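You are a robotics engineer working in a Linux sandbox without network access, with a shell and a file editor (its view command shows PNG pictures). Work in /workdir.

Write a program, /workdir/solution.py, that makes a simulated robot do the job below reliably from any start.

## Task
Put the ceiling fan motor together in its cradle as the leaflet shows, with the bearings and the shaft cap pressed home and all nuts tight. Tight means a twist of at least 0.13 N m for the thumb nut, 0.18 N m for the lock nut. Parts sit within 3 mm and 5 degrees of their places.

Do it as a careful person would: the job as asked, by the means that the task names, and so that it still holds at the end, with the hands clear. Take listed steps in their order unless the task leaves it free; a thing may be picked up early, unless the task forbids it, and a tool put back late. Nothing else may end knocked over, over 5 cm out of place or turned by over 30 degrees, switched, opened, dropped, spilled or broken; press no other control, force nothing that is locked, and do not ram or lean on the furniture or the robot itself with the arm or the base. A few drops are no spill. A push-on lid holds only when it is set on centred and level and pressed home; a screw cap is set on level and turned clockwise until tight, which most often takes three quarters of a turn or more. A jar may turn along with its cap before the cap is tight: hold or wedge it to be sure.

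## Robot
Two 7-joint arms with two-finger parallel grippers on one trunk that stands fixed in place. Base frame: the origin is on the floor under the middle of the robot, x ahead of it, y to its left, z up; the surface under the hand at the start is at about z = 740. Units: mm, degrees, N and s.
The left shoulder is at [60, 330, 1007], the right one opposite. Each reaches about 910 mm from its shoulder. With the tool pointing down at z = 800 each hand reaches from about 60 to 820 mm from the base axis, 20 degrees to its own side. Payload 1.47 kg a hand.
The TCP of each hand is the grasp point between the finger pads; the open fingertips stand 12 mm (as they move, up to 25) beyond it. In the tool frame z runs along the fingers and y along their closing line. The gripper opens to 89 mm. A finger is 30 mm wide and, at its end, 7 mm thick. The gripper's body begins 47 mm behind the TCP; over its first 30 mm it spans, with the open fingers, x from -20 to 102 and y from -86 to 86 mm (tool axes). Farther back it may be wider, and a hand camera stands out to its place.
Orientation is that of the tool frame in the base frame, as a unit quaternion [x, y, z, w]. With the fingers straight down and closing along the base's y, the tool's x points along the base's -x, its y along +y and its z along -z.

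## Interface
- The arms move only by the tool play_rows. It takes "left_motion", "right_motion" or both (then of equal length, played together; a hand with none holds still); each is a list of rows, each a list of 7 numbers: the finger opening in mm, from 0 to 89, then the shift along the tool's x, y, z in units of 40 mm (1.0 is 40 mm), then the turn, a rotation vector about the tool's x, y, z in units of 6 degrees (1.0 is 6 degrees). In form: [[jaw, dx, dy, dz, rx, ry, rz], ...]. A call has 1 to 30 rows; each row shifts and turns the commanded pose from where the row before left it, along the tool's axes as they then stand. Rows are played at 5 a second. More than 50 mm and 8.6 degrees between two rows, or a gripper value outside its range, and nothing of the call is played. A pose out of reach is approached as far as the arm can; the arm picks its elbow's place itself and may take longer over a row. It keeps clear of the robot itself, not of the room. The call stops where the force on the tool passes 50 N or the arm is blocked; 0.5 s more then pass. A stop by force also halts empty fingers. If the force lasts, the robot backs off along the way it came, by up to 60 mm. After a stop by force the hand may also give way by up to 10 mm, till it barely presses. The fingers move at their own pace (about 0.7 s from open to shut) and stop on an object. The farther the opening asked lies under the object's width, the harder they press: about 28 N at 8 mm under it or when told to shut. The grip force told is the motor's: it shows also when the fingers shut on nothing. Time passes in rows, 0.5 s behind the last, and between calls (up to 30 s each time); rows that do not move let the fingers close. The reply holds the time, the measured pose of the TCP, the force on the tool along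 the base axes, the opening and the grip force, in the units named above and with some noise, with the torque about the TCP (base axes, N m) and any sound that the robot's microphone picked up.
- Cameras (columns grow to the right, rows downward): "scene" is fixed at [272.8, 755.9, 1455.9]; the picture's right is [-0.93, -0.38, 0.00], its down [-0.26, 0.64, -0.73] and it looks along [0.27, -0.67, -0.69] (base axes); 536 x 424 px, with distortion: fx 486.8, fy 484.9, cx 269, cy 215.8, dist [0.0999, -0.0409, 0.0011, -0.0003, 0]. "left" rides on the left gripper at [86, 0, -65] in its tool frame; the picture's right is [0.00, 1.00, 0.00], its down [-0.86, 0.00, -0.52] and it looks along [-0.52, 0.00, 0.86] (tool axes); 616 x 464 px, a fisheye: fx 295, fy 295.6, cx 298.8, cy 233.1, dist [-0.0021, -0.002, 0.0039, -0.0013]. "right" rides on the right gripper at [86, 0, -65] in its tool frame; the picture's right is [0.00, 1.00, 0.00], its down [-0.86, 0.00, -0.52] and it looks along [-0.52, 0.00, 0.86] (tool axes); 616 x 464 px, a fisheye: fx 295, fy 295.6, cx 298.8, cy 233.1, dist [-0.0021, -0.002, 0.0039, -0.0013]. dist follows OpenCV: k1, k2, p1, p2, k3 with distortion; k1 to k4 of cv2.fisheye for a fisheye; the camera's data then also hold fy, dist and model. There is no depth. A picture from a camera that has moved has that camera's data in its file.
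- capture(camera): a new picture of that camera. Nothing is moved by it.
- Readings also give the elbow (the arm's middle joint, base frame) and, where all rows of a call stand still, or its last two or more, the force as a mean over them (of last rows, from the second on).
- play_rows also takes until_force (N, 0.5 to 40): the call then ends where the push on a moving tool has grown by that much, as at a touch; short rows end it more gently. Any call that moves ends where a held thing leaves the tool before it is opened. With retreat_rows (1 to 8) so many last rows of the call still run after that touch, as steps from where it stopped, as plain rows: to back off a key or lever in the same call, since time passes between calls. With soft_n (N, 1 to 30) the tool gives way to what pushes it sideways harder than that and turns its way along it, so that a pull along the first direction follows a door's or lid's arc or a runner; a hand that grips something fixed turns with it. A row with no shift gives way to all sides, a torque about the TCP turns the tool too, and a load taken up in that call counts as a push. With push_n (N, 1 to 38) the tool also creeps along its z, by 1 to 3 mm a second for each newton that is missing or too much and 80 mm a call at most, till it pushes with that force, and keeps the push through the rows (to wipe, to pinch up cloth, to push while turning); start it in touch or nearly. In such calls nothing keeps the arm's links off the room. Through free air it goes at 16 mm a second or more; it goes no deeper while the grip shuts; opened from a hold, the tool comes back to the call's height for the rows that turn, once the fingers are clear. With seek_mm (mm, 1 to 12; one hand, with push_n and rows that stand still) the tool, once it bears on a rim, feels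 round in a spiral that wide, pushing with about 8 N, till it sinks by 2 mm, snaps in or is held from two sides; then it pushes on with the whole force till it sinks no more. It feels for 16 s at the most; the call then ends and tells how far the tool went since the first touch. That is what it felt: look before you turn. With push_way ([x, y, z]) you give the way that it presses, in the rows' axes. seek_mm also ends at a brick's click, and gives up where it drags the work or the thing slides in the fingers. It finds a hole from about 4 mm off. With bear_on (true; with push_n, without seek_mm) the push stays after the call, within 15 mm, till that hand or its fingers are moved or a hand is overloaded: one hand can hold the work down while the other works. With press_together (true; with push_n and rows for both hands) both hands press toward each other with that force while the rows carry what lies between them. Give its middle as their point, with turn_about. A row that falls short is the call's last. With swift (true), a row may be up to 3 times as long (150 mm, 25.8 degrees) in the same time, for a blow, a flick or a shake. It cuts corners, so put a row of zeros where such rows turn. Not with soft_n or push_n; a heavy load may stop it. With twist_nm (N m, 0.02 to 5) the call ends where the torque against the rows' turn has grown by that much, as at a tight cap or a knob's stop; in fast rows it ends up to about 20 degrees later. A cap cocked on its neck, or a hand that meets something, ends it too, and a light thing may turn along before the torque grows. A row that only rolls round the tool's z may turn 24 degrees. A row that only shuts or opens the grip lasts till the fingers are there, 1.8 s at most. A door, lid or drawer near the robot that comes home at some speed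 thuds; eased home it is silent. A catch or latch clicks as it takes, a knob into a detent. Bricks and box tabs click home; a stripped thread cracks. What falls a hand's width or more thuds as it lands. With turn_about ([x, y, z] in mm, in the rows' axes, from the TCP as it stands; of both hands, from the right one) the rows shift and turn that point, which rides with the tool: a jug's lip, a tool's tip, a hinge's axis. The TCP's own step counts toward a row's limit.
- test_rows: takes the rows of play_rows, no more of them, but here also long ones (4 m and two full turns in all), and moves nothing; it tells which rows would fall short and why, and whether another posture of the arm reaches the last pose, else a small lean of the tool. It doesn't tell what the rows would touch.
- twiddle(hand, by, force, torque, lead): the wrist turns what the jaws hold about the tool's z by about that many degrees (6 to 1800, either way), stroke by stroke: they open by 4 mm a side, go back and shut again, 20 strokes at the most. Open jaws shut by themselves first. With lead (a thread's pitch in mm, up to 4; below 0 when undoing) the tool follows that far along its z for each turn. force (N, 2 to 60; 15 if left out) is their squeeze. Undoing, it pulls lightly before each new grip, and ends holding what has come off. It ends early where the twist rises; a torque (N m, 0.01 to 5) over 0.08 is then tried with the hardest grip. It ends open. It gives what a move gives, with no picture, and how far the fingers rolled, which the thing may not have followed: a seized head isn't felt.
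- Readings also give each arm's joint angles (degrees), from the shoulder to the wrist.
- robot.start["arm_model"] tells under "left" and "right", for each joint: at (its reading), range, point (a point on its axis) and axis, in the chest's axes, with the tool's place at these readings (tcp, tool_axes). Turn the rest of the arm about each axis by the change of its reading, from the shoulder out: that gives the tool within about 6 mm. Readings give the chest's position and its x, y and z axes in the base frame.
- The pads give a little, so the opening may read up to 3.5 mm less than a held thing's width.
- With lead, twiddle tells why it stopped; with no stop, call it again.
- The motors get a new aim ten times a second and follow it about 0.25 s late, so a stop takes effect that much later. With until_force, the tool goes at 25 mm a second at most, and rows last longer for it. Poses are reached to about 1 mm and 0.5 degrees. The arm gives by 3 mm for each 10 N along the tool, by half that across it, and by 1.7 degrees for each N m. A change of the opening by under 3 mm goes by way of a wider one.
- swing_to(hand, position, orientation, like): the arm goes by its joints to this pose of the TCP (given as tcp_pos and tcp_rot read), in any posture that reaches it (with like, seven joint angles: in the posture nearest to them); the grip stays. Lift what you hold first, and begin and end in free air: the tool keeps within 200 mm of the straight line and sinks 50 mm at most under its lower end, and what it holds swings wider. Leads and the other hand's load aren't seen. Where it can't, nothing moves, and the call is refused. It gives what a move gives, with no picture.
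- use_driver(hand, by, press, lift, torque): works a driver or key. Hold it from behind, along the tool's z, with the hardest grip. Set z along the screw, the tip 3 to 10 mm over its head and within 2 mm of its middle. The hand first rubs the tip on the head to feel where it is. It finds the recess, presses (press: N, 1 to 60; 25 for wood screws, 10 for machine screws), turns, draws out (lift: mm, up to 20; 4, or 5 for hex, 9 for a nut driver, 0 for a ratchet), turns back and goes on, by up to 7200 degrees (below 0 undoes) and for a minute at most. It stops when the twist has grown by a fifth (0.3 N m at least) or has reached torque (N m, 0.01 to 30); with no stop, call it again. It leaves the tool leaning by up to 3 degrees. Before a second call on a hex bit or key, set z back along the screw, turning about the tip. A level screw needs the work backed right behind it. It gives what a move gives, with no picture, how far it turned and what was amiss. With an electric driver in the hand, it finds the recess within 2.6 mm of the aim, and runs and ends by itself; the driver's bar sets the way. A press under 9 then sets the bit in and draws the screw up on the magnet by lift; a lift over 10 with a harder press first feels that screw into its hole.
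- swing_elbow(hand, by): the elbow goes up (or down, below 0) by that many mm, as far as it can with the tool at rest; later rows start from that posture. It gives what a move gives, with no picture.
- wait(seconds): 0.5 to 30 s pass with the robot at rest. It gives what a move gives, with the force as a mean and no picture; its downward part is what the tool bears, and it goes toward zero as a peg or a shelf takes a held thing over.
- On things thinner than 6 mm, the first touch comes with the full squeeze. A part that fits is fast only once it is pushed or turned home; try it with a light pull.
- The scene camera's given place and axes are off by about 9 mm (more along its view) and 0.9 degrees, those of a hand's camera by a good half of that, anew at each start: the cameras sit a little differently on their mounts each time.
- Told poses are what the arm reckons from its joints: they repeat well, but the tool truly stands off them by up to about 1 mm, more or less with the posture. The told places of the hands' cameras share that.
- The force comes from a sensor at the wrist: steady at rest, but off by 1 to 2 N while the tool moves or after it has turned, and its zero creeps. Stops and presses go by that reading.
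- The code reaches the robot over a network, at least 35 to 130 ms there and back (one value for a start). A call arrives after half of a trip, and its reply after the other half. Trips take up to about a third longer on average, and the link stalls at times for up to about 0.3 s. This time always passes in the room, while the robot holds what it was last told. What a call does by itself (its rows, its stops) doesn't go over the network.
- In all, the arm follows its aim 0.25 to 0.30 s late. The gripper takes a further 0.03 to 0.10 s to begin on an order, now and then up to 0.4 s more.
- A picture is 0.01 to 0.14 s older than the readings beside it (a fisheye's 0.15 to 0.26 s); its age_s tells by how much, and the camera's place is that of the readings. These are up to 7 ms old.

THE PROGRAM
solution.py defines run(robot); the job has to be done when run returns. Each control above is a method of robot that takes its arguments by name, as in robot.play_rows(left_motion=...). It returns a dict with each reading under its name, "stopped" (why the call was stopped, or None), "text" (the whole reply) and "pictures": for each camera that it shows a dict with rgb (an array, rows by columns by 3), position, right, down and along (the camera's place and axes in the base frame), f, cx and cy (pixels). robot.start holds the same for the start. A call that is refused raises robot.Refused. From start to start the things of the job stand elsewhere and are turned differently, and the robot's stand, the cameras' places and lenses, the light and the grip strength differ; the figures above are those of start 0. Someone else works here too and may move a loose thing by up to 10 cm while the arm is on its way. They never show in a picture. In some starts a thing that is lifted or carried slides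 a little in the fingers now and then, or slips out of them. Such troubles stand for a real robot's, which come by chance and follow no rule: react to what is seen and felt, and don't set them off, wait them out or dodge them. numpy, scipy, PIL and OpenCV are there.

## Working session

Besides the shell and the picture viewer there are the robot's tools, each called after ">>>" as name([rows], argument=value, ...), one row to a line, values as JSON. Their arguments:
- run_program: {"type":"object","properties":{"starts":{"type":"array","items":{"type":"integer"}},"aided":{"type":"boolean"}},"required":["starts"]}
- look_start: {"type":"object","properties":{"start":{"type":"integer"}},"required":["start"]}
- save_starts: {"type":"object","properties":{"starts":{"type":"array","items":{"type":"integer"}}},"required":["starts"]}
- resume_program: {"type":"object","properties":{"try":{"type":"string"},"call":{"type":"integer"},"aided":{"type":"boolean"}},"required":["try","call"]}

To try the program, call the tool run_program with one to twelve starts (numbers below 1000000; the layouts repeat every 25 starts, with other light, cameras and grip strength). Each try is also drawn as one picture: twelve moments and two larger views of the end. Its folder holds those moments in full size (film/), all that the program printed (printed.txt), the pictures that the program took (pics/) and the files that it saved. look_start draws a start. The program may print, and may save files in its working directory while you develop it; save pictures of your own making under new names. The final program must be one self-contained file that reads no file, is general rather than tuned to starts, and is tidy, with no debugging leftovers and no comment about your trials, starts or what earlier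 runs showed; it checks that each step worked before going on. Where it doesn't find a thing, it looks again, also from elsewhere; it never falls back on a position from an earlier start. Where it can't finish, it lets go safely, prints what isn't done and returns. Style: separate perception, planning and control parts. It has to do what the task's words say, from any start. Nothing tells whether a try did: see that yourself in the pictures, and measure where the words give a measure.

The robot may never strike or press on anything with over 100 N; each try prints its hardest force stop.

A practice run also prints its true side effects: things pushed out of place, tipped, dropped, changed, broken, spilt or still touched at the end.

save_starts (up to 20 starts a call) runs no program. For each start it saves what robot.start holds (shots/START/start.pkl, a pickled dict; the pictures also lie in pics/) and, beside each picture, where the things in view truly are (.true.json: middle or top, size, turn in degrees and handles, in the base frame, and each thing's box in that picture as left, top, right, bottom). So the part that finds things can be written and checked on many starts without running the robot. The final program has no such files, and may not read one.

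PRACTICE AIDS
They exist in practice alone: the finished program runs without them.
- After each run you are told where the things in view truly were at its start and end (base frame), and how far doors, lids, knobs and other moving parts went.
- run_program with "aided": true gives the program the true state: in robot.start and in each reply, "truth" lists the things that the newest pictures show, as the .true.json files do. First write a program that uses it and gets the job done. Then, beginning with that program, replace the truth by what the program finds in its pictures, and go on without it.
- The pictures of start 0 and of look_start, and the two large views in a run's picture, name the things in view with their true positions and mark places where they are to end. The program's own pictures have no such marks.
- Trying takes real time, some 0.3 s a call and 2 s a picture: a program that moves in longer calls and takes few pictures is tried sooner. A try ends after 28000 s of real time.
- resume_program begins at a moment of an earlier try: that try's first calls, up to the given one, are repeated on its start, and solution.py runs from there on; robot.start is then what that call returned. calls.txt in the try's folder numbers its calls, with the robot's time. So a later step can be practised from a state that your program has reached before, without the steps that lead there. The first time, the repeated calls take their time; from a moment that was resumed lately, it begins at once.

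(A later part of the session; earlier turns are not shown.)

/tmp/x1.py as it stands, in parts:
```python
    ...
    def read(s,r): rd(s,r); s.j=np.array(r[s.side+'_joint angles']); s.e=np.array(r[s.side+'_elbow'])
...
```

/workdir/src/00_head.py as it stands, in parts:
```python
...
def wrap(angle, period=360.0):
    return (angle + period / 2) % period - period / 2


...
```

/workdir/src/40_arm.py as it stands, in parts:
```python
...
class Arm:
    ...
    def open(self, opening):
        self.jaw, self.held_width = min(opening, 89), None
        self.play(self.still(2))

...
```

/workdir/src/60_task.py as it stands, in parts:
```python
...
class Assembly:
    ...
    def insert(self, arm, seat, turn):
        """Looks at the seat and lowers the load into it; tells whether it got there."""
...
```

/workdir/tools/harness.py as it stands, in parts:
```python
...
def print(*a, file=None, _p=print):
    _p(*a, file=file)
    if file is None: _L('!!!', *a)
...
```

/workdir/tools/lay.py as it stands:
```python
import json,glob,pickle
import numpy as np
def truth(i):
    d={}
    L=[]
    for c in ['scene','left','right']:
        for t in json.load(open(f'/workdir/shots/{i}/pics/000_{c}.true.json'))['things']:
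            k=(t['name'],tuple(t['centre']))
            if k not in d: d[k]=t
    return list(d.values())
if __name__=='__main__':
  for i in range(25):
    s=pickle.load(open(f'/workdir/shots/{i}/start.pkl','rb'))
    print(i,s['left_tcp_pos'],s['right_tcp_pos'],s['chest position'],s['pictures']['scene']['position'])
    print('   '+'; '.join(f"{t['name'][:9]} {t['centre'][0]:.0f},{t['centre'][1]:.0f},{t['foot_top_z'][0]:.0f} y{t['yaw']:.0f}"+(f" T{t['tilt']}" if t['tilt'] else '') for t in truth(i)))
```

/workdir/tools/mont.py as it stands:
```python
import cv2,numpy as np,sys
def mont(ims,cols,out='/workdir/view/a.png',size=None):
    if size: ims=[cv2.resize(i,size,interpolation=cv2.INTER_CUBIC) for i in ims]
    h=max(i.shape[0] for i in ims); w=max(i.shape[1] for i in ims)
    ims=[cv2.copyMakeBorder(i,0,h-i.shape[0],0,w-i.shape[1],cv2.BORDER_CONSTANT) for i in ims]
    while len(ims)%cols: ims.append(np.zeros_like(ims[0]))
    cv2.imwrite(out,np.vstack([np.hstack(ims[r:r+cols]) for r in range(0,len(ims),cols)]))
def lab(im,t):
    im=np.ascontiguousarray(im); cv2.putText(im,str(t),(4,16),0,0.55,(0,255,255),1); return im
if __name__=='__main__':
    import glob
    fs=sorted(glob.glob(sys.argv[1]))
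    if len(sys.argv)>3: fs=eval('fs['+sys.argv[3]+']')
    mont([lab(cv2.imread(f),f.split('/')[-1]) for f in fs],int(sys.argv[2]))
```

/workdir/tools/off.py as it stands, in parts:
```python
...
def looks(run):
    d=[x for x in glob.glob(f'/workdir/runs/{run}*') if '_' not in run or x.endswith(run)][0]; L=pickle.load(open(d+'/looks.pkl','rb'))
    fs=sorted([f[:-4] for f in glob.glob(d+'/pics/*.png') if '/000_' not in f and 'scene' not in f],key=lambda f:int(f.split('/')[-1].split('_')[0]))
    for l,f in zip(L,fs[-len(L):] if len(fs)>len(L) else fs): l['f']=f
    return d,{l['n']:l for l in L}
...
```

```bash
cd /workdir; for s in 1 2 6 9 13; do echo "--- $s"; grep -h "seek_mm\|swivel\|heard" runs/025_start$s/log.txt | cut -c1-260; done; echo; awk '/=== STEP 13/,/=== END/' runs/025_start2/log.txt | grep -v "settle\|follow" | cut -c1-220
```

```text
--- 1
 104  173.9   . l touch 7 {'until_force': 4} 582.8 21.0 786.4 y105.5 l0 o10.1 F [-0.3 -0.2  0.3] heard: snap / stopped in row 7 (left hand): the force on the tool changed by as much as was asked
 221  326.2   . l touch 11 {'until_force': 4} 574.4 23.3 825.2 y150.1 l36 o34.0 F [-0.8  1.8 -1.4] heard: snap / stopped in row 11 (left hand): the force on the tool changed by as much as was asked
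 333  490.4   . r press 8 {'push_n': 7, 'seek_mm': 3} 545.3 83.7 825.2 y-105.3 l1 o18.8 F [0.2 0.5 0.9] the right tool went since the first touch: [-0.5, -3.5, -6.1] / stopped in row 8 (right hand): it sank and bears again, or is held from two sides
 440  697.8   . l press 8 {'push_n': 7, 'seek_mm': 3} 544.1 -44.9 825.2 y105.1 l1 o18.8 F [0.  0.6 0.5] the left tool went since the first touch: [-0.3, -0.7, -5.5] / stopped in row 8 (left hand): it sank and bears again, or is held from two sides
 573  923.5   . r press 8 {'push_n': 7, 'seek_mm': 3} 657.5 19.2 825.4 y-135.8 l0 o19.9 F [-0.6  0.2  0.8] the right tool went since the first touch: [-1.0, -0.9, -5.4] / stopped in row 8 (right hand): it sank and bears again, or is held from two sides
1106 1781.9   . l press 8 {'push_n': 7, 'seek_mm': 3} 582.0 47.1 862.5 y-87.0 l1 o30.0 F [-0.5  4.1  6.3] the left tool went since the first touch: [2.5, -2.3, 0.2]
1242 1951.5   . r press 8 {'push_n': 10} 584.8 21.7 923.6 y-104.5 l1 o19.2 F [-0.6 -0.8  9.6] heard: snap
--- 2
 105  181.6   . l touch 7 {'until_force': 4} 581.7 -27.4 787.3 y134.6 l0 o9.2 F [-0.3  0.2  0.2] heard: snap / stopped in row 7 (left hand): the force on the tool changed by as much as was asked
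 220  344.1   . r touch 11 {'until_force': 4} 574.5 -32.0 823.4 y-164.8 l38 o34.3 F [-1.1  0.3 -1.1] heard: snap / stopped in row 11 (right hand): the force on the tool changed by as much as was asked
 314  497.5   . r press 8 {'push_n': 7, 'seek_mm': 3} 656.1 -30.8 825.6 y-164.8 l0 o19.1 F [ 0.1 -0.2  0.4] the right tool went since the first touch: [-1.2, -1.7, -0.1] / stopped in row 8 (right hand): it sank and bears again, or is held from two sides
 633 1131.5   . r press 8 {'push_n': 7, 'seek_mm': 3} 579.6 -30.4 857.5 y-90.2 l1 o20.8 F [ 0.7  0.6 -0.3] the right tool went since the first touch: [-3.5, -2.5, 0.1] / stopped in row 8 (right hand): it sank and bears again, or is held from two sides
 937 1637.1   . r press 8 {'push_n': 10} 578.7 -30.9 926.3 y-150.1 l29 o18.8 F [-2.7 -1.7  9.1] heard: snap
--- 6
 102  181.3   . l touch 7 {'until_force': 4} 583.8 69.2 787.8 y150.0 l0 o9.5 F [-0.1 -0.1  0.1] heard: snap / stopped in row 7 (left hand): the force on the tool changed by as much as was asked
 219  351.1   . r touch 12 {'until_force': 4} 576.5 63.2 824.2 y-135.0 l38 o34.0 F [-0.5 -2.1 -1. ] heard: snap / stopped in row 12 (right hand): the force on the tool changed by as much as was asked
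 312  504.8   . l press 8 {'push_n': 7, 'seek_mm': 3} 659.0 70.1 826.0 y179.0 l0 o19.3 F [ 0.3 -0.7  0.7] the left tool went since the first touch: [-1.1, 0.5, -5.3] / stopped in row 8 (left hand): it sank and bears again, or is held from two sides
 422  713.9   . r press 8 {'push_n': 7, 'seek_mm': 3} 546.4 134.7 828.6 y-105.0 l1 o18.7 F [0.2 0.5 0.4] the right tool went since the first touch: [-0.1, -1.2, -5.1] / stopped in row 8 (right hand): it sank and bears again, or is held from two sides
 957 1742.5   . l press 8 {'push_n': 10} 584.9 69.8 924.2 y150.2 l0 o19.6 F [-0.8  0.1 10. ] heard: snap
--- 9
 151  254.7   . r touch 6 {'until_force': 4} 582.3 19.5 788.0 y-135.1 l0 o8.8 F [0.  0.4 0. ] heard: snap / stopped in row 6 (right hand): the force on the tool changed by as much as was asked
 268  418.0   . r touch 11 {'until_force': 4} 574.4 15.9 823.4 y-150.1 l38 o33.7 F [ 0.2 -0.7 -1.1] heard: snap / stopped in row 11 (right hand): the force on the tool changed by as much as was asked
 359  557.6   . l press 8 {'push_n': 7, 'seek_mm': 3} 658.2 19.4 826.3 y150.1 l1 o19.3 F [ 0.3 -0.1  0.8] the left tool went since the first touch: [-1.5, 0.2, -5.3] / stopped in row 8 (left hand): it sank and bears again, or is held from two sides
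 987 1664.2   . r press 8 {'push_n': 10} 583.8 21.0 925.1 y-150.2 l15 o19.6 F [-2.3 -1.9  9.4] heard: snap
--- 13
 106  177.7   . l touch 7 {'until_force': 4} 583.2 70.1 787.6 y149.7 l0 o9.6 F [0.  0.5 0.6] heard: snap / stopped in row 7 (left hand): the force on the tool changed by as much as was asked
 226  334.6   . l touch 11 {'until_force': 4} 578.2 73.4 824.9 y149.2 l38 o34.0 F [-0.6  0.1 -0.1] heard: snap / stopped in row 11 (left hand): the force on the tool changed by as much as was asked

 906 1596.3 === STEP 13 shaft cap cpu 71 mem 305 10:06:24
 906 1596.3 # pick shaft cap right lean 28
 907 1598.1   . r open 2  581.4 -29.7 932.4 y-149.8 l0 o35.6 F [-0.4  0.4 -0.2] 
 912 1603.5 recognise shaft cap [912] was (759.4 -61.5 740.0 y-0.0 t0.0) now (758.8 -63.0 740.0 y-0.0 t0.0) m0.60 TRUE(759.0 -64.0 740..754 y-96 t0)
 915 1607.9   . r touch 6 {'until_force': 5} 754.3 -64.3 774.9 y-165.1 l28 o35.6 F [0.1 0.  0.4] 
 917 1609.0 sharpen shaft cap [912, 917] was (758.8 -63.0 740.0 y-0.0 t0.0) now (758.9 -63.0 740.4 y-0.0 t0.0) s0.59 TRUE(759.0 -64.0 740..754 y-96 t0)
 921 1613.6   . r open 2  754.2 -64.2 771.9 y-165.1 l28 o18.8 F [ 0.3  0.2 -0.1] 
 923 1614.7 grip_seen shaft cap [923] was (758.8 -63.1 740.4 y0.0 t0.0) now (758.9 -63.0 741.1 y0.0 t0.2) s0.50 TRUE(759.0 -63.0 741..755 y-96 t0)
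 933 1630.2 grip_seen shaft cap [929, 932] was (507.8 25.5 917.0 y15.4 t0.4) now (507.8 25.5 916.8 y15.4 t0.3) s0.56 TRUE(508.0 25.0 916..931 y-81 t0)
 933 1630.2 sharpen canopy [929, 932] was (581.7 -30.2 826.0 y45.2 t0.0) now (581.8 -29.4 825.0 y45.2 t0.0) s0.62 TRUE(582.0 -30.0 826..895 y-150 t0)
 933 1630.2 # lower (581.8 -29.4 909.0 y15.2 t0.0) .. (581.8 -29.4 890.0 y15.2 t0.0) stop 900.0, tool-foot 31.7
 935 1632.3   . r touch 2 {'until_force': 4} 577.7 -31.8 941.3 y-149.6 l28 o18.5 F [ 0.7 -0.2  0.2] 
 936 1634.9   . r touch 10 {'until_force': 4} 578.0 -31.6 927.7 y-150.1 l28 o18.5 F [-0.3 -0.3  1. ] stopped in row 10 (right hand): the force on the tool changed by as much as was asked
 937 1637.1   . r press 8 {'push_n': 10} 578.7 -30.9 926.3 y-150.1 l29 o18.8 F [-2.7 -1.7  9.1] heard: snap
 938 1638.0   . r ease_off 1  577.8 -31.5 926.4 y-150.1 l29 o18.5 F [-0.3  0.   2.3] 
 939 1639.2   . r open 2  577.8 -31.6 925.7 y-150.1 l28 o28.7 F [-0.6  0.  -0.3] 
 947 1646.7 sharpen shaft cap [943, 946] was (581.8 -29.4 895.0 y15.2 t0.0) now (581.6 -30.2 895.1 y15.2 t0.0) s0.79 TRUE(582.0 -31.0 895..909 y-82 t0)
 947 1646.7 inspect shaft cap [943, 946] want (581.8 -29.4 895.0 y15.2 t0.0) seen (581.6 -30.2 895.1 y15.2 t0.0) m0.64 TRUE(582.0 -31.0 895..909 y-82 t0)
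 947 1646.7 # press_home 
 947 1646.7 # withdraw 
 948 1651.2 === END cpu 72 10:07:44
```

```bash
cd /workdir; cat > tools/seg.sh <<'E'
#!/bin/bash
# seg.sh RUN from to [grep -v pattern]
awk -v a=$2 -v b=$3 '$1>=a && $1<=b' /workdir/runs/$1/log.txt | grep -v "${4:-XXXX}" | sed 's/stopped in row/@/; s/(left hand): //; s/(right hand): //; s/the torque grew by the amount asked/TORQUE/; s/the force on the tool changed by as much as was asked/FORCE/; s/the twist at the wrist rose to the torque asked/TIGHT/; s/until_force/uf/; s/ tool went since the first touch//; s/it sank and bears again, or is held from two sides/SANK/; s/  */ /g' | cut -c1-200
E
chmod +x tools/seg.sh; tools/seg.sh 025_start1 1098 1122 follow; echo; tools/seg.sh 025_start2 626 636; echo; tools/seg.sh 025_start2 308 317; echo; tools/seg.sh 025_start6 545 612 "settle\|follow" | tail -42
```

```text
1101 1758.3 grip_seen terminal block [1097, 1100] was (468.4 47.7 868.2 y-88.9 t0.4) now (468.4 47.7 868.2 y-88.9 t0.6) s0.48 TRUE(469.0 47.0 868..892 y-89 t0)
1101 1758.3 sharpen carrier [1097, 1100] was (583.9 21.1 823.0 y91.0 t0.0) now (579.8 21.4 823.5 y91.3 t0.0) s0.52 TRUE(582.0 20.0 823..839 y91 t0)
1101 1758.3 # lower (579.2 49.7 841.5 y-88.7 t0.0) .. (579.2 49.7 822.5 y-88.7 t0.0) stop 829.5, tool-foot 35.9
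1103 1761.1 . l touch 6 {'uf': 4} 579.7 48.7 877.5 y-89.4 l1 o30.0 F [ 0.1 0.1 -0.1] 
1104 1762.0 . l settle 2 578.6 49.0 877.1 y-89.4 l1 o30.0 F [ 0. -0.1 -0.2] 
1105 1764.0 . l touch 10 {'uf': 4} 578.6 49.2 869.9 y-89.4 l1 o30.0 F [0.1 0.1 0. ] @ 7 FORCE
1106 1781.9 . l press 8 {'push_n': 7, 'seek_mm': 3} 582.0 47.1 862.5 y-87.0 l1 o30.0 F [-0.5 4.1 6.3] the left: [2.5, -2.3, 0.2]
1107 1782.7 . l ease_off 1 581.7 47.2 862.5 y-86.9 l1 o30.0 F [-0.5 4.1 2.5] 
1108 1783.4 . l ease_off 1 581.7 47.1 862.5 y-87.0 l1 o30.0 F [0.2 4.5 0.7] 
1109 1784.8 . l touch 3 {'uf': 4} 581.9 47.4 862.4 y-88.4 l0 o30.0 F [-0.4 0.9 0.6] @ 3 FORCE
1110 1786.9 . l press 8 {'push_n': 5} 582.4 48.0 862.3 y-88.5 l0 o30.0 F [-1.8 1.3 5.2] 
1111 1787.7 . l ease_off 1 582.0 47.7 862.5 y-88.4 l0 o30.0 F [-0.5 0.5 0.4] 
1112 1788.9 . l open 2 582.0 47.7 862.5 y-88.4 l0 o38.8 F [0. 0.1 0.3] 
1120 1795.2 sharpen terminal block [1116, 1119] was (579.2 49.7 826.0 y-88.7 t0.0) now (580.2 48.1 826.1 y-89.2 t0.0) s0.53 TRUE(582.0 48.0 826..850 y-89 t0)
1120 1795.2 inspect terminal block [1116, 1119] want (579.2 49.7 826.0 y-88.7 t0.0) seen (580.2 48.1 826.1 y-89.2 t0.0) m0.53 TRUE(582.0 48.0 826..850 y-89 t0)
1120 1795.2 === STEP 11 capacitor cpu 80 mem 304 10:11:05
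1120 1795.2 # pick capacitor left lean 0
1121 1797.7 . l open 2 581.8 46.9 892.5 y-88.4 l0 o42.0 F [-0.1 0.1 0.1] 

 626 1112.3 . r touch 2 {'uf': 4} 582.6 -28.3 943.9 y-89.4 l1 o20.8 F [ 0.1 0.2 -0.6] 
 627 1113.4 . r settle 2 582.1 -29.2 943.8 y-89.4 l1 o20.8 F [-0.2 0. -0.3] 
 628 1114.4 . r settle 2 582.6 -28.5 943.6 y-89.4 l1 o20.8 F [ 0. -0.1 -0.2] 
 629 1116.6 . r touch 8 {'uf': 4} 582.5 -29.1 928.9 y-89.8 l1 o20.8 F [ 0.2 0. -0.3] 
 630 1120.0 . r touch 14 {'uf': 4} 582.3 -28.8 902.2 y-89.8 l1 o20.8 F [-0.1 0.2 -0.1] 
 631 1123.5 . r touch 14 {'uf': 4} 582.9 -27.9 874.0 y-89.8 l1 o20.8 F [ 0. -0.1 -0.5] 
 632 1125.0 . r touch 11 {'uf': 4} 582.8 -28.2 870.2 y-89.8 l1 o20.8 F [-0.7 -0.4 -0.4] @ 5 FORCE
 633 1131.5 . r press 8 {'push_n': 7, 'seek_mm': 3} 579.6 -30.4 857.5 y-90.2 l1 o20.8 F [ 0.7 0.6 -0.3] the right: [-3.5, -2.5, 0.1] / @ 8 SANK
 634 1132.8 . r touch 3 {'uf': 4} 579.8 -30.6 857.5 y-90.2 l1 o20.8 F [-0.1 0.5 0.3] @ 3 FORCE
 635 1135.0 . r press 8 {'push_n': 5} 580.1 -30.1 857.4 y-90.2 l1 o20.8 F [-0.1 0.1 4.8] 
 636 1135.9 . r ease_off 1 579.7 -30.4 857.5 y-90.0 l1 o20.8 F [1.5 1.3 0.2] 

 308 485.5 . r touch 2 {'uf': 4} 657.4 -28.3 838.0 y-164.8 l1 o19.1 F [-0.1 -0.1 -0.4] 
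 309 486.6 . r settle 2 657.7 -30.2 838.2 y-164.8 l1 o19.1 F [ 0. -0.1 -0.1] 
 310 487.6 . r settle 2 658.5 -29.3 838.1 y-164.8 l1 o19.1 F [ 0.1 -0.3 -0.1] 
 311 488.6 . r settle 2 657.4 -28.7 838.0 y-164.8 l1 o19.1 F [ 0.1 -0.2 0.1] 
 312 489.6 . r settle 2 657.7 -30.3 838.0 y-164.8 l1 o19.1 F [ 0.1 -0.1 0. ] 
 313 491.6 . r touch 9 {'uf': 4} 658.0 -29.1 830.7 y-164.8 l1 o19.1 F [-0.2 -0.4 0.1] @ 7 FORCE
 314 497.5 . r press 8 {'push_n': 7, 'seek_mm': 3} 656.1 -30.8 825.6 y-164.8 l0 o19.1 F [ 0.1 -0.2 0.4] the right: [-1.2, -1.7, -0.1] / @ 8 SANK
 315 498.8 . r touch 2 {'uf': 4} 656.3 -30.8 825.6 y-164.8 l1 o19.1 F [-0.3 0.3 0.8] @ 2 FORCE
 316 501.0 . r press 8 {'push_n': 5} 656.4 -30.7 825.6 y-164.8 l1 o19.1 F [-2.3 -0.8 4.7] 
 317 501.9 . r ease_off 1 656.4 -30.7 825.6 y-164.8 l1 o19.1 F [-0.7 -0.2 2.7] 

 556 995.3 . l roll 4 544.6 6.4 825.6 y126.4 l0 o27.2 F [0. 0.2 0.3] 
 557 998.3 . l roll 8 {'twist_nm': 0.08} 544.7 6.5 825.6 y-0.3 l0 o20.0 F [-1. 0. 0.1] @ 8 TORQUE
 558 1000.7 . l roll 8 545.2 6.8 825.9 y126.6 l0 o26.8 F [-0.2 0.1 0. ] 
 559 1007.0 . l twiddle {'by': 50, 'torque': 0.18, 'lead': 0.8} 544.7 6.3 826.2 y76.5 l0 o29.2 F [-0.1 0.1 0.1] fingers rolled: 50.0 / strokes: 1
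 560 1008.5 . l roll 4 544.7 7.0 826.2 y126.1 l0 o26.8 F [-0.1 0.2 -0.3] 
 561 1014.7 . l twiddle {'by': 50, 'torque': 0.18, 'lead': 0.8} 544.8 6.9 826.3 y76.0 l0 o30.8 F [-0.2 0.2 0. ] fingers rolled: 50.0 / strokes: 1
 562 1016.2 . l roll 4 544.7 6.3 826.1 y126.4 l0 o26.8 F [ 0. 0. -0.2] 
 563 1022.4 . l twiddle {'by': 50, 'torque': 0.18, 'lead': 0.8} 544.7 6.6 826.1 y76.4 l0 o29.5 F [-0.2 0.2 0.2] fingers rolled: 50.0 / strokes: 1
 564 1023.9 . l roll 4 543.9 6.4 825.4 y126.3 l0 o26.8 F [-0.1 -0.4 0.2] 
 566 1028.6 . l roll 8 {'twist_nm': 0.08} 544.5 6.4 826.2 y-3.9 l0 o19.3 F [-3.7 0.3 0.9] 
 567 1031.5 . l roll 8 545.4 6.2 825.8 y126.5 l0 o27.2 F [ 0. -0.1 0. ] 
 568 1035.0 . l roll 8 {'twist_nm': 0.08} 544.9 6.2 825.7 y-0.1 l0 o20.0 F [-1.6 -1.1 0.3] @ 8 TORQUE
 569 1037.4 . l roll 8 544.7 7.5 826.1 y126.9 l0 o26.8 F [0.3 0. 0.3] 
 571 1044.8 . l twiddle {'by': 50, 'torque': 0.18, 'lead': 0.8} 545.3 5.7 826.3 y76.4 l0 o30.4 F [-0.2 0.2 0.2] fingers rolled: 50.0 / strokes: 1
 572 1046.2 . l roll 4 545.2 6.2 825.8 y126.7 l0 o27.2 F [0.1 0. 0. ] 
 573 1052.5 . l twiddle {'by': 50, 'torque': 0.18, 'lead': 0.8} 545.1 6.2 825.8 y76.4 l0 o30.8 F [-0.1 0.1 0.1] fingers rolled: 50.0 / strokes: 1
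 574 1053.9 . l roll 4 545.2 6.1 825.9 y126.6 l0 o26.8 F [-0.5 0.2 0. ] 
 575 1060.2 . l twiddle {'by': 50, 'torque': 0.18, 'lead': 0.8} 544.8 6.1 826.5 y76.2 l0 o29.2 F [-0.2 0. 0.1] fingers rolled: 50.0 / strokes: 1
 575 1060.2 !!! thumb nut: it does not get tight
 575 1060.2 # withdraw 
 577 1065.9 # tighten_thumb_nut 
 578 1067.0 . l open 2 328.6 449.5 1029.2 y-179.9 l31 o29.2 F [-0.3 0.2 0.3] 
 582 1073.4 sharpen thumb nut [582] was (545.1 6.5 788.0 y14.0 t0.0) now (546.8 4.3 787.7 y14.0 t0.0) s0.65 TRUE(545.0 6.0 785..810 y79 t0)
 584 1076.9 . l touch 7 {'uf': 5} 546.1 4.3 825.9 y125.9 l0 o29.2 F [ 0. 0.5 -0.2] 
 586 1079.6 . l roll 2 547.1 4.8 826.0 y126.4 l0 o27.5 F [-0.1 0. 0. ] 
 587 1083.3 . l roll 8 {'twist_nm': 0.08} 545.4 5.0 825.8 y-3.4 l1 o19.3 F [-5.1 2.3 0.1] 
 588 1086.1 . l roll 8 547.1 4.2 827.0 y126.5 l0 o27.2 F [0. 0.1 0. ] 
 589 1089.8 . l roll 8 {'twist_nm': 0.08} 545.9 4.7 826.6 y-4.2 l0 o20.0 F [-4.4 0.3 0.5] 
 590 1092.5 . l roll 8 546.9 4.0 826.1 y126.9 l0 o26.8 F [ 0. 0.2 -0.2] 
 591 1095.4 . l roll 8 {'twist_nm': 0.08} 547.3 4.8 825.6 y-3.6 l0 o19.3 F [-2.4 0.8 0.3] 
 592 1097.8 . l roll 8 546.8 3.7 826.1 y126.6 l0 o27.2 F [-0.1 -0.1 -0.1] 
 593 1101.6 . l roll 8 {'twist_nm': 0.08} 546.2 4.7 826.0 y-3.4 l0 o20.0 F [-2.9 1.4 0.3] 
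 594 1104.0 . l roll 8 546.7 4.6 826.4 y126.4 l0 o26.8 F [0.2 0. 0.2] 
 595 1107.8 . l roll 8 {'twist_nm': 0.08} 546.7 5.0 826.2 y-3.8 l0 o19.6 F [-0.7 0.4 0.1] 
 596 1110.3 . l roll 8 547.6 4.6 826.5 y126.5 l0 o26.8 F [-0.2 -0.2 -0.3] 
 598 1113.8 . l roll 8 {'twist_nm': 0.08} 546.1 4.7 826.4 y-3.6 l0 o19.3 F [-2.4 2.7 0.5] 
 599 1116.3 . l roll 8 545.9 4.4 826.1 y126.6 l0 o27.2 F [-0.2 -0.3 -0.6] 
 601 1119.2 . l roll 8 {'twist_nm': 0.08} 546.4 4.1 826.2 y79.3 l0 o20.0 F [-0.5 1.2 0.1] @ 5 TORQUE
 602 1121.0 . l roll 4 546.2 3.5 826.1 y126.3 l0 o26.8 F [ 0.3 0.3 -0.4] 
 604 1133.6 . l twiddle {'by': 50, 'torque': 0.18, 'lead': 0.8} 546.8 4.2 826.1 y108.4 l0 o30.4 F [ 0.2 -0.2 0. ] fingers rolled: 10.0 / strokes: 2 / stopped: TIGHT for
 605 1134.7 . l roll 2 547.0 4.1 826.1 y126.2 l0 o27.2 F [ 0.1 -0.1 0. ] 
 606 1146.6 . l twiddle {'by': 50, 'torque': 0.18, 'lead': 0.8} 546.7 4.1 826.0 y106.5 l0 o30.4 F [0.1 0. 0.1] fingers rolled: 17.0 / strokes: 2 / stopped: TIGHT for
```

```bash
cd /workdir; tools/seg.sh 025_start2 680 780 "settle" | tail -78
```

```text
 692 1213.8 . l follow 2 581.5 -29.4 943.7 y149.9 l0 o32.0 F [ 0.4 0.3 -0.4] 
 692 1213.8 sharpen lock nut [688, 691] was (582.2 -28.4 848.0 y30.2 t0.0) now (581.9 -28.0 847.9 y30.2 t0.0) s0.60 TRUE(581.0 -30.0 848..862 y-174 t0)
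 692 1213.8 inspect lock nut [688, 691] want (582.2 -28.4 848.0 y30.2 t0.0) seen (581.9 -28.0 847.9 y30.2 t0.0) m0.58 TRUE(581.0 -30.0 848..862 y-174 t0)
 692 1213.8 # tighten_lock_nut 
 693 1218.5 . l follow 19 329.3 450.1 1028.9 y179.9 l31 o32.0 F [ 0.2 0.5 -0.4] 
 694 1219.5 . r open 2 329.8 -450.5 1028.9 y-179.9 l31 o33.3 F [ 0. -0.1 -0.2] 
 695 1225.1 . r follow 24 581.5 -27.7 942.3 y-0.0 l0 o33.3 F [-0.8 -0.2 0. ] 
 696 1226.3 . r follow 3 582.1 -28.1 903.2 y0.0 l0 o33.3 F [-0.6 -0.6 0.4] 
 698 1227.4 sharpen lock nut [698] was (581.9 -28.0 848.0 y30.2 t0.0) now (581.4 -29.9 848.0 y30.2 t0.0) s0.52 TRUE(581.0 -30.0 848..862 y-174 t0)
 701 1231.8 . r touch 7 {'uf': 5} 581.1 -29.7 867.9 y-0.0 l0 o33.3 F [ 0. 0.4 -0.2] 
 702 1233.4 . r roll 2 581.2 -29.7 868.0 y-0.0 l0 o31.4 F [ 0. 0.1 -0.1] 
 703 1237.8 . r roll 12 {'twist_nm': 0.08} 581.2 -29.6 867.2 y140.4 l0 o23.1 F [ 0.4 -0.2 -0.2] 
 704 1241.0 . r roll 12 582.3 -29.7 868.7 y0.1 l0 o32.0 F [0. 0. 0.3] 
 706 1245.7 . r roll 12 {'twist_nm': 0.08} 581.5 -30.0 866.8 y140.0 l0 o22.8 F [0.7 0.3 0. ] 
 707 1248.9 . r roll 12 580.8 -29.9 867.5 y0.0 l0 o31.7 F [-0.3 -0.4 0.3] 
 708 1253.0 . r roll 12 {'twist_nm': 0.08} 581.3 -29.8 866.9 y139.9 l0 o22.8 F [0.6 1.2 0.3] 
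 709 1256.4 . r roll 13 581.4 -30.2 867.7 y0.2 l0 o32.0 F [0.4 0.1 0.3] 
 710 1260.8 . r roll 12 {'twist_nm': 0.08} 581.3 -29.6 867.4 y139.9 l0 o23.1 F [0.3 0.2 2.6] 
 711 1264.2 . r roll 13 581.5 -30.1 867.9 y0.6 l0 o32.0 F [0.1 0.1 0. ] 
 712 1268.2 . r roll 12 {'twist_nm': 0.08} 581.3 -29.7 866.9 y140.3 l0 o23.1 F [ 0.6 0.3 -0.3] 
 713 1271.5 . r roll 12 581.1 -30.0 868.6 y0.3 l0 o32.0 F [ 0. -0.2 -0.1] 
 714 1275.9 . r roll 12 {'twist_nm': 0.08} 581.2 -29.5 867.1 y140.0 l0 o23.8 F [ 0.5 0.5 -0.6] 
 715 1279.2 . r roll 12 581.0 -29.9 867.6 y0.3 l0 o31.4 F [-0.2 0.3 0.3] 
 716 1283.2 . r roll 12 {'twist_nm': 0.08} 581.1 -29.5 866.7 y140.3 l0 o23.8 F [ 0.3 0.4 -0.3] 
 717 1286.7 . r roll 12 581.3 -30.5 867.5 y0.3 l0 o31.7 F [ 0.5 -0.3 0.3] 
 718 1291.5 . r roll 12 {'twist_nm': 0.08} 581.3 -29.7 866.8 y140.0 l0 o24.1 F [0.4 0.2 0. ] 
 719 1294.7 . r roll 12 580.7 -29.7 867.7 y0.2 l0 o32.0 F [-0.5 0. 0. ] 
 720 1299.2 . r roll 12 {'twist_nm': 0.08} 581.0 -29.4 867.1 y140.1 l0 o24.1 F [0.5 0.6 0. ] 
 721 1302.4 . r roll 12 581.7 -30.4 868.2 y0.2 l0 o30.7 F [-0.3 0.4 -0.2] 
 722 1306.4 . r roll 12 {'twist_nm': 0.08} 581.4 -29.3 867.4 y140.2 l0 o24.1 F [0.3 0. 2.8] 
 723 1309.6 . r roll 12 580.4 -29.8 868.3 y0.2 l0 o32.0 F [-0.4 -0.3 -0.1] 
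 725 1313.9 . r roll 12 {'twist_nm': 0.08} 581.2 -29.0 867.8 y139.8 l0 o23.8 F [-1.4 1.5 2. ] 
 725 1313.9 # turn_carrier 
 726 1315.1 . r open 2 582.0 -29.6 866.6 y140.1 l0 o31.7 F [ 0.5 0.5 -1. ] 
 727 1316.5 . r follow 4 581.7 -30.4 911.6 y140.2 l0 o31.7 F [ 0.5 0.5 -0.9] 
 729 1317.6 recognise carrier [729] was (580.9 -29.6 823.0 y88.5 t0.0) now (582.1 -29.6 823.0 y-156.7 t0.0) m0.55 TRUE(582.0 -30.0 823..839 y-157 t0)
 730 1320.5 . r touch 9 {'uf': 5} 582.1 -29.0 866.3 y140.2 l0 o31.7 F [ 0. 0.1 -0.1] 
 731 1321.6 . r roll 2 582.3 -29.5 868.8 y132.8 l0 o31.7 F [ 0.2 -0.2 -0.2] 
 733 1324.0 . l open 2 329.6 449.8 1028.8 y179.9 l31 o0.0 F [0.3 0.2 0.2] 
 734 1327.5 . l follow 14 514.9 129.5 921.9 y-156.6 l60 o0.0 F [ 0.1 -0.3 -1.3] 
 735 1328.5 . l follow 2 513.6 129.9 904.1 y-157.1 l60 o0.0 F [-0.2 -0.4 -1.3] 
 736 1331.1 . l follow 9 555.8 28.1 858.9 y-157.0 l60 o0.0 F [-0.1 -0.1 -1.2] 
 741 1338.3 . l touch 11 {'uf': 4} 556.2 28.5 842.4 y-157.0 l60 o0.0 F [-0.3 0.3 1. ] @ 11 FORCE
 742 1340.5 . l press 8 {'push_n': 14, 'bear_on': True} 556.7 29.6 839.9 y-157.4 l61 o0.0 F [-3.5 5.7 14. ] 
 743 1341.5 . r roll 2 581.3 -29.7 867.7 y132.9 l0 o31.7 F [-0.2 -0.3 -0.3] 
 744 1348.3 . r twiddle {'by': 40, 'torque': 0.24, 'lead': 1.5} 580.6 -29.4 868.2 y93.2 l0 o36.0 F [ 0. -0.3 0.1] fingers rolled: 40.0 / strokes: 1
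 745 1349.8 . r roll 3 581.0 -29.6 867.1 y133.0 l0 o31.4 F [-0.1 -0.3 -0.5] 
 746 1361.9 . r twiddle {'by': 40, 'torque': 0.24, 'lead': 1.5} 580.5 -29.8 868.2 y113.7 l0 o35.3 F [ 0.1 -0.2 0. ] fingers rolled: 9.0 / strokes: 2 / stopped: TIGHT for
 747 1362.9 . r roll 2 581.0 -29.2 867.2 y133.1 l0 o31.4 F [-0.1 0. -0.4] 
 749 1376.8 . r twiddle {'by': 40, 'torque': 0.24, 'lead': 1.5} 580.2 -29.9 869.0 y107.7 l1 o36.0 F [-0.1 -0.2 0. ] fingers rolled: 20.0 / strokes: 2 / stopped: TIGHT for
 750 1380.4 . l follow 11 514.0 127.5 898.0 y-156.6 l60 o0.0 F [0.1 0.1 0.1] 
 751 1381.5 . l follow 2 514.2 128.0 922.7 y-156.6 l59 o0.0 F [0.1 0.3 0. ] 
 752 1384.9 . l follow 14 329.7 450.3 1030.0 y-180.0 l31 o0.0 F [0.5 0.4 1.3] 
 752 1384.9 # turn_carrier 
 753 1386.9 . r open 2 580.8 -29.8 868.7 y107.7 l1 o31.4 F [-0.2 -0.2 0. ] 
 754 1388.3 . r follow 4 581.1 -29.6 913.5 y107.7 l1 o31.4 F [-0.2 -0.2 0.2] 
 756 1389.4 recognise carrier [756] was (580.9 -29.6 823.0 y-156.7 t0.0) now (582.5 -30.7 823.0 y-160.1 t0.0) m0.55 TRUE(582.0 -31.0 822..839 y-161 t0)
 757 1392.3 . r touch 9 {'uf': 5} 580.8 -30.0 869.4 y107.7 l1 o31.4 F [ 0.2 0.1 -0.2] 
 758 1395.7 . r roll 14 580.7 -30.7 868.6 y0.5 l0 o31.4 F [-0.4 -0.3 0.4] 
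 760 1399.0 . r roll 7 {'twist_nm': 0.08} 581.4 -29.9 867.3 y-112.0 l0 o22.8 F [ 0.4 -0.3 0.6] 
 761 1400.2 . r open 2 581.3 -29.7 867.2 y-111.9 l0 o31.4 F [ 0.3 0.4 -0.2] 
 762 1401.6 . r follow 4 580.5 -29.7 912.4 y-111.9 l0 o31.4 F [ 0.1 0.7 -0.5] 
 764 1402.7 recognise carrier [764] was (580.9 -29.6 823.0 y-160.1 t0.0) now (581.2 -29.9 823.0 y87.5 t0.0) m0.60 TRUE(581.0 -31.0 823..839 y87 t0)
 765 1405.8 . r touch 10 {'uf': 5} 581.1 -29.5 866.9 y-111.9 l0 o31.4 F [-0.4 -0.4 0. ] 
 766 1407.8 . r roll 7 581.6 -29.9 868.3 y139.8 l0 o31.4 F [-0.2 0. -0.1] 
 767 1409.0 . r roll 2 {'twist_nm': 0.08} 580.9 -29.6 868.6 y144.4 l0 o22.8 F [-0.6 -0.8 -0.3] 
 768 1410.3 . r open 2 580.9 -29.6 868.6 y144.4 l0 o31.4 F [-0.3 -0.4 -0.1] 
 769 1411.7 . r follow 4 581.2 -29.8 913.6 y144.4 l0 o31.4 F [-0.4 0. 0. ] 
 771 1412.8 recognise carrier [771] was (580.9 -29.6 823.0 y87.5 t0.0) now (581.5 -30.3 823.0 y91.7 t0.0) m0.60 TRUE(581.0 -31.0 823..839 y92 t0)
 772 1415.6 . r touch 9 {'uf': 5} 581.2 -29.2 867.8 y144.4 l0 o31.4 F [0.2 0.3 0.1] 
 773 1417.7 . r follow 7 580.9 -28.6 943.9 y144.4 l0 o31.4 F [-0.4 0.1 -0.2] 
 774 1418.9 . r follow 2 563.9 -53.9 943.3 y144.4 l0 o31.4 F [0.2 0.5 0.1] 
 777 1421.3 . r follow 3 598.2 -3.9 943.3 y144.4 l0 o31.4 F [0. 0. 0.3] 
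 780 1423.7 . r follow 2 580.9 -29.1 944.9 y144.4 l0 o31.4 F [0.1 0.3 0.2] 
 780 1423.7 sharpen lock nut [776, 779] was (581.4 -29.9 839.0 y30.2 t0.0) now (581.5 -29.8 838.8 y30.2 t0.0) s0.65 TRUE(582.0 -31.0 839..853 y145 t0)
 780 1423.7 inspect lock nut [776, 779] want (581.4 -29.9 839.0 y30.2 t0.0) seen (581.5 -29.8 838.8 y30.2 t0.0) m0.63 TRUE(582.0 -31.0 839..853 y145 t0)
 780 1423.7 === STEP 10 terminal block cpu 65 mem 305 10:01:57
 780 1423.7 # pick terminal block right lean 0
```

```bash
cd /workdir; python3 - <<'E'
import sys; sys.path.insert(0,'/workdir/tools')
from off import *
for s in (1,2,6,9):
    run=f'025_start{s}'; d,L=looks(run); st={int(l.split()[4]):int(l.split()[0]) for l in open(d+'/log.txt') if '=== STEP' in l}
    out=[]
    for n,l in L.items():
        t=[x for x in l['truth'] if x['name']=='capacitor carrier']
        if t and n>st[10]-20: out.append('%s%d'%('' ,wrap(t[0]['yaw']+180))+'/%d'%max(k for k,v in st.items() if v<n))
    print(s,' '.join(out))
t=list(L.values())[-1]['truth']; print(t[0])
import collections
for s in (1,2,6,9,13):
    txt=open(f'runs/025_start{s}/log.txt').read()
    print(s,'inspect',re.findall(r'inspect .*? m(\d\.\d\d)',txt)); print('  recog',re.findall(r'recognise .*? m(\d\.\d\d)',txt)[:16]); print('  grip',re.findall(r'grip_seen .*? s(-?\d\.\d\d)',txt)); print('  tip',re.findall(r'stator_seen .*? s(-?\d\.\d\d)',txt))
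    print('  ',[l for l in txt.split('\n') if 'find_parts' in l][3][25:])
E
grep -h "TIGHT\|rose to" runs/025_start2/log.txt | head -2 | cut -c100-; grep -h twiddle runs/025_start2/calls.txt | head -3
```

```text
1 88/9 91/9 91/9 91/9 91/10 91/10 91/10 91/10 91/10 91/10 91/10 91/11 91/11 91/11 91/11 91/11 92/11 92/11 92/12 92/12 92/12 92/12 92/12 92/12 92/12 92/13 92/13 92/13 92/13 92/13 93/13 93/13
2 87/9 92/9 92/9 92/9 92/10 92/10 92/10 92/10 92/10 91/10 91/10 91/11 91/11 91/11 91/11 91/11 91/11 91/11 91/12 91/12 91/12 91/12 91/12 91/12 91/12 91/13 91/13 91/13 91/13 91/13 91/13 91/13
6 93/9 89/9 89/9 89/9 89/10 89/10 89/10 89/10 89/10 88/10 88/10 88/11 88/11 88/11 88/11 88/11 89/11 89/11 89/12 89/12 89/12 89/12 89/12 89/12 89/12 89/13 89/13 89/13 89/13 89/13 88/13 88/13
9 160/9 88/9 88/9 88/9 88/10 88/10 88/10 88/10 88/10 88/10 88/10 88/11 88/11 88/11 88/11 88/11 88/11 88/11 88/12 88/12 88/12 88/12 88/12 87/12 87/12 87/13 87/13 87/13 87/13 87/13 87/13 87/13
{'name': 'rotor ring', 'centre': [583.0, 20.0, 778.0], 'size': [120.0, 120.0, 16.0], 'yaw': 135.0, 'tilt': 0, 'foot_top_z': [770.0, 786.0]}
1 inspect ['0.63', '0.57', '0.44', '0.66', '0.61', '0.49', '0.42', '0.50', '0.49', '0.51', '0.49', '0.56', '0.50', '0.57', '0.53', '0.65', '0.59', '0.65']
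  recog ['0.72', '0.58', '0.38', '0.71', '0.66', '0.71', '0.63', '0.70', '0.67', '0.61', '0.53', '0.57', '0.57', '0.55', '0.51', '0.56']
  grip ['0.54', '0.49', '0.53', '0.45', '0.45', '0.49', '0.64', '0.58', '0.55', '0.61', '0.57', '0.54', '0.49', '0.69', '0.57', '0.64', '0.54', '0.53', '0.54', '0.50', '0.58', '0.44', '0.55', '0.48', '0.49', '0.59', '0.47', '0.54', '0.49', '0.51']
  tip ['0.40', '0.40', '0.52', '0.54', '0.52']
   tor ring 758,365 m0.60; canopy 643,-310 m0.58; red bearing 591,202 m0.57; shaft cap 710,-170 m0.55; lock nut 491,-256 m0.48; blue bearing 697,-121 m0.47; carrier 592,-152 m0.46; top cover 468,210 m0.45; terminal block 459,-124 m0.42; thumb nut 471,-68 m0.41; thumb nut 407,90 m0.41; thumb nut 470,-337 m0.38; stator 713,148 m0.33; capacitor 600,142 m0.30
2 inspect ['0.58', '0.67', '0.47', '0.46', '0.60', '0.50', '0.57', '0.57', '0.40', '0.59', '0.59', '0.58', '0.58', '0.63', '0.53', '0.70', '0.50', '0.64']
  recog ['0.74', '0.61', '0.44', '0.73', '0.59', '0.66', '0.55', '0.41', '0.51', '0.68', '0.55', '0.55', '0.60', '0.60', '0.57', '0.61']
  grip ['0.64', '0.67', '0.64', '0.55', '0.60', '0.54', '0.62', '0.49', '0.56', '0.50', '0.55', '0.56', '0.63', '0.50', '0.53', '0.56', '0.54', '0.56', '0.58', '0.43', '0.55', '0.56', '0.55', '0.54', '0.52', '0.53', '0.50', '0.56']
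  tip ['0.39', '0.50', '0.69', '0.59', '0.59']
   tor ring 761,326 m0.78; blue bearing 461,-249 m0.70; canopy 454,-472 m0.69; shaft cap 759,-61 m0.68; top cover 490,255 m0.58; red bearing 656,213 m0.58; lock nut 302,-206 m0.56; carrier 662,-290 m0.54; thumb nut 534,-128 m0.50; capacitor 481,81 m0.48; thumb nut 632,-139 m0.48; stator 713,116 m0.45; terminal block 520,-293 m0.41; thumb nut 822,-350 m0.37
6 inspect ['0.63', '0.67', '0.49', '0.67', '0.60', '0.52', '0.53', '0.49', '0.45', '0.47', '0.64', '0.55', '0.59', '0.50', '0.51', '0.71', '0.56', '0.60']
  recog ['0.76', '0.57', '0.47', '0.75', '0.67', '0.67', '0.57', '0.43', '0.52', '0.69', '0.59', '0.52', '0.53', '0.56', '0.57', '0.58']
  grip ['0.54', '0.63', '0.54', '0.47', '0.55', '0.54', '0.62', '0.60', '0.51', '0.48', '0.63', '0.56', '0.56', '0.53', '0.52', '0.48', '0.53', '0.58', '0.68', '0.52', '0.59', '0.58', '0.60', '0.55', '0.55', '0.57', '0.46', '0.49']
  tip ['0.51', '0.53', '0.60', '0.63', '0.50']
   tor ring 819,398 m0.78; red bearing 473,134 m0.76; shaft cap 405,14 m0.74; blue bearing 462,60 m0.67; canopy 612,-237 m0.65; lock nut 409,-144 m0.63; top cover 475,263 m0.55; carrier 571,-86 m0.53; stator 655,335 m0.47; capacitor 373,-97 m0.47; thumb nut 307,-195 m0.46; terminal block 714,26 m0.44; thumb nut 491,-270 m0.43; thumb nut 713,-331 m0.41
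9 inspect ['0.73', '0.72', '0.52', '0.57', '0.55', '0.60', '0.59', '0.60', '0.49', '0.58', '0.53', '0.57', '0.48', '0.50', '0.48', '0.66', '0.55', '0.64']
  recog ['0.76', '0.74', '0.62', '0.47', '0.72', '0.52', '0.58', '0.64', '0.60', '0.56', '0.56', '0.62', '0.54', '0.56', '0.60', '0.57']
  grip ['0.56', '0.61', '0.58', '0.55', '0.52', '0.50', '0.58', '0.59', '0.63', '0.58', '0.48', '0.68', '0.56', '0.57', '0.50', '0.54', '0.56', '0.49', '0.48', '0.42', '0.39', '0.57', '0.58', '0.53', '0.61', '0.52', '0.53', '0.46', '0.61']
  tip ['0.39', '0.56', '0.55', '0.41', '0.52']
   tor ring 803,339 m0.70; shaft cap 781,-338 m0.65; lock nut 386,-125 m0.65; top cover 396,183 m0.62; blue bearing 481,-86 m0.61; canopy 568,-313 m0.60; carrier 671,-154 m0.59; red bearing 742,-13 m0.57; thumb nut 458,-147 m0.53; terminal block 393,-82 m0.53; stator 722,173 m0.47; thumb nut 741,-256 m0.44; thumb nut 487,-381 m0.42; capacitor 691,-283 m0.40
13 inspect ['0.62', '0.59', '0.49', '0.59']
  recog ['0.75', '0.58', '0.42', '0.76', '0.61']
  grip ['0.62', '0.56', '0.59', '0.51', '0.59', '0.58', '0.59', '0.59', '0.51']
  tip ['0.43']
   ue bearing 544,189 m0.69; top cover 401,275 m0.66; shaft cap 454,-241 m0.64; canopy 581,-275 m0.62; rotor ring 731,416 m0.61; carrier 546,-100 m0.55; lock nut 378,-280 m0.54; red bearing 649,279 m0.53; terminal block 704,-84 m0.52; thumb nut 443,111 m0.51; thumb nut 396,-85 m0.49; stator 728,165 m0.46; capacitor 704,3 m0.46; thumb nut 702,-228 m0.40
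.4 F [0.1 0.2 0.3] fingers rolled: 20.0 / strokes: 2 / stopped: the twist at the wrist rose to the torque asked for
.0 F [0.1 0.  0.4] fingers rolled: 1.0 / strokes: 2 / stopped: the twist at the wrist rose to the torque asked for
379 633.4 s twiddle
381 645.9 s twiddle
481 838.2 s twiddle
```

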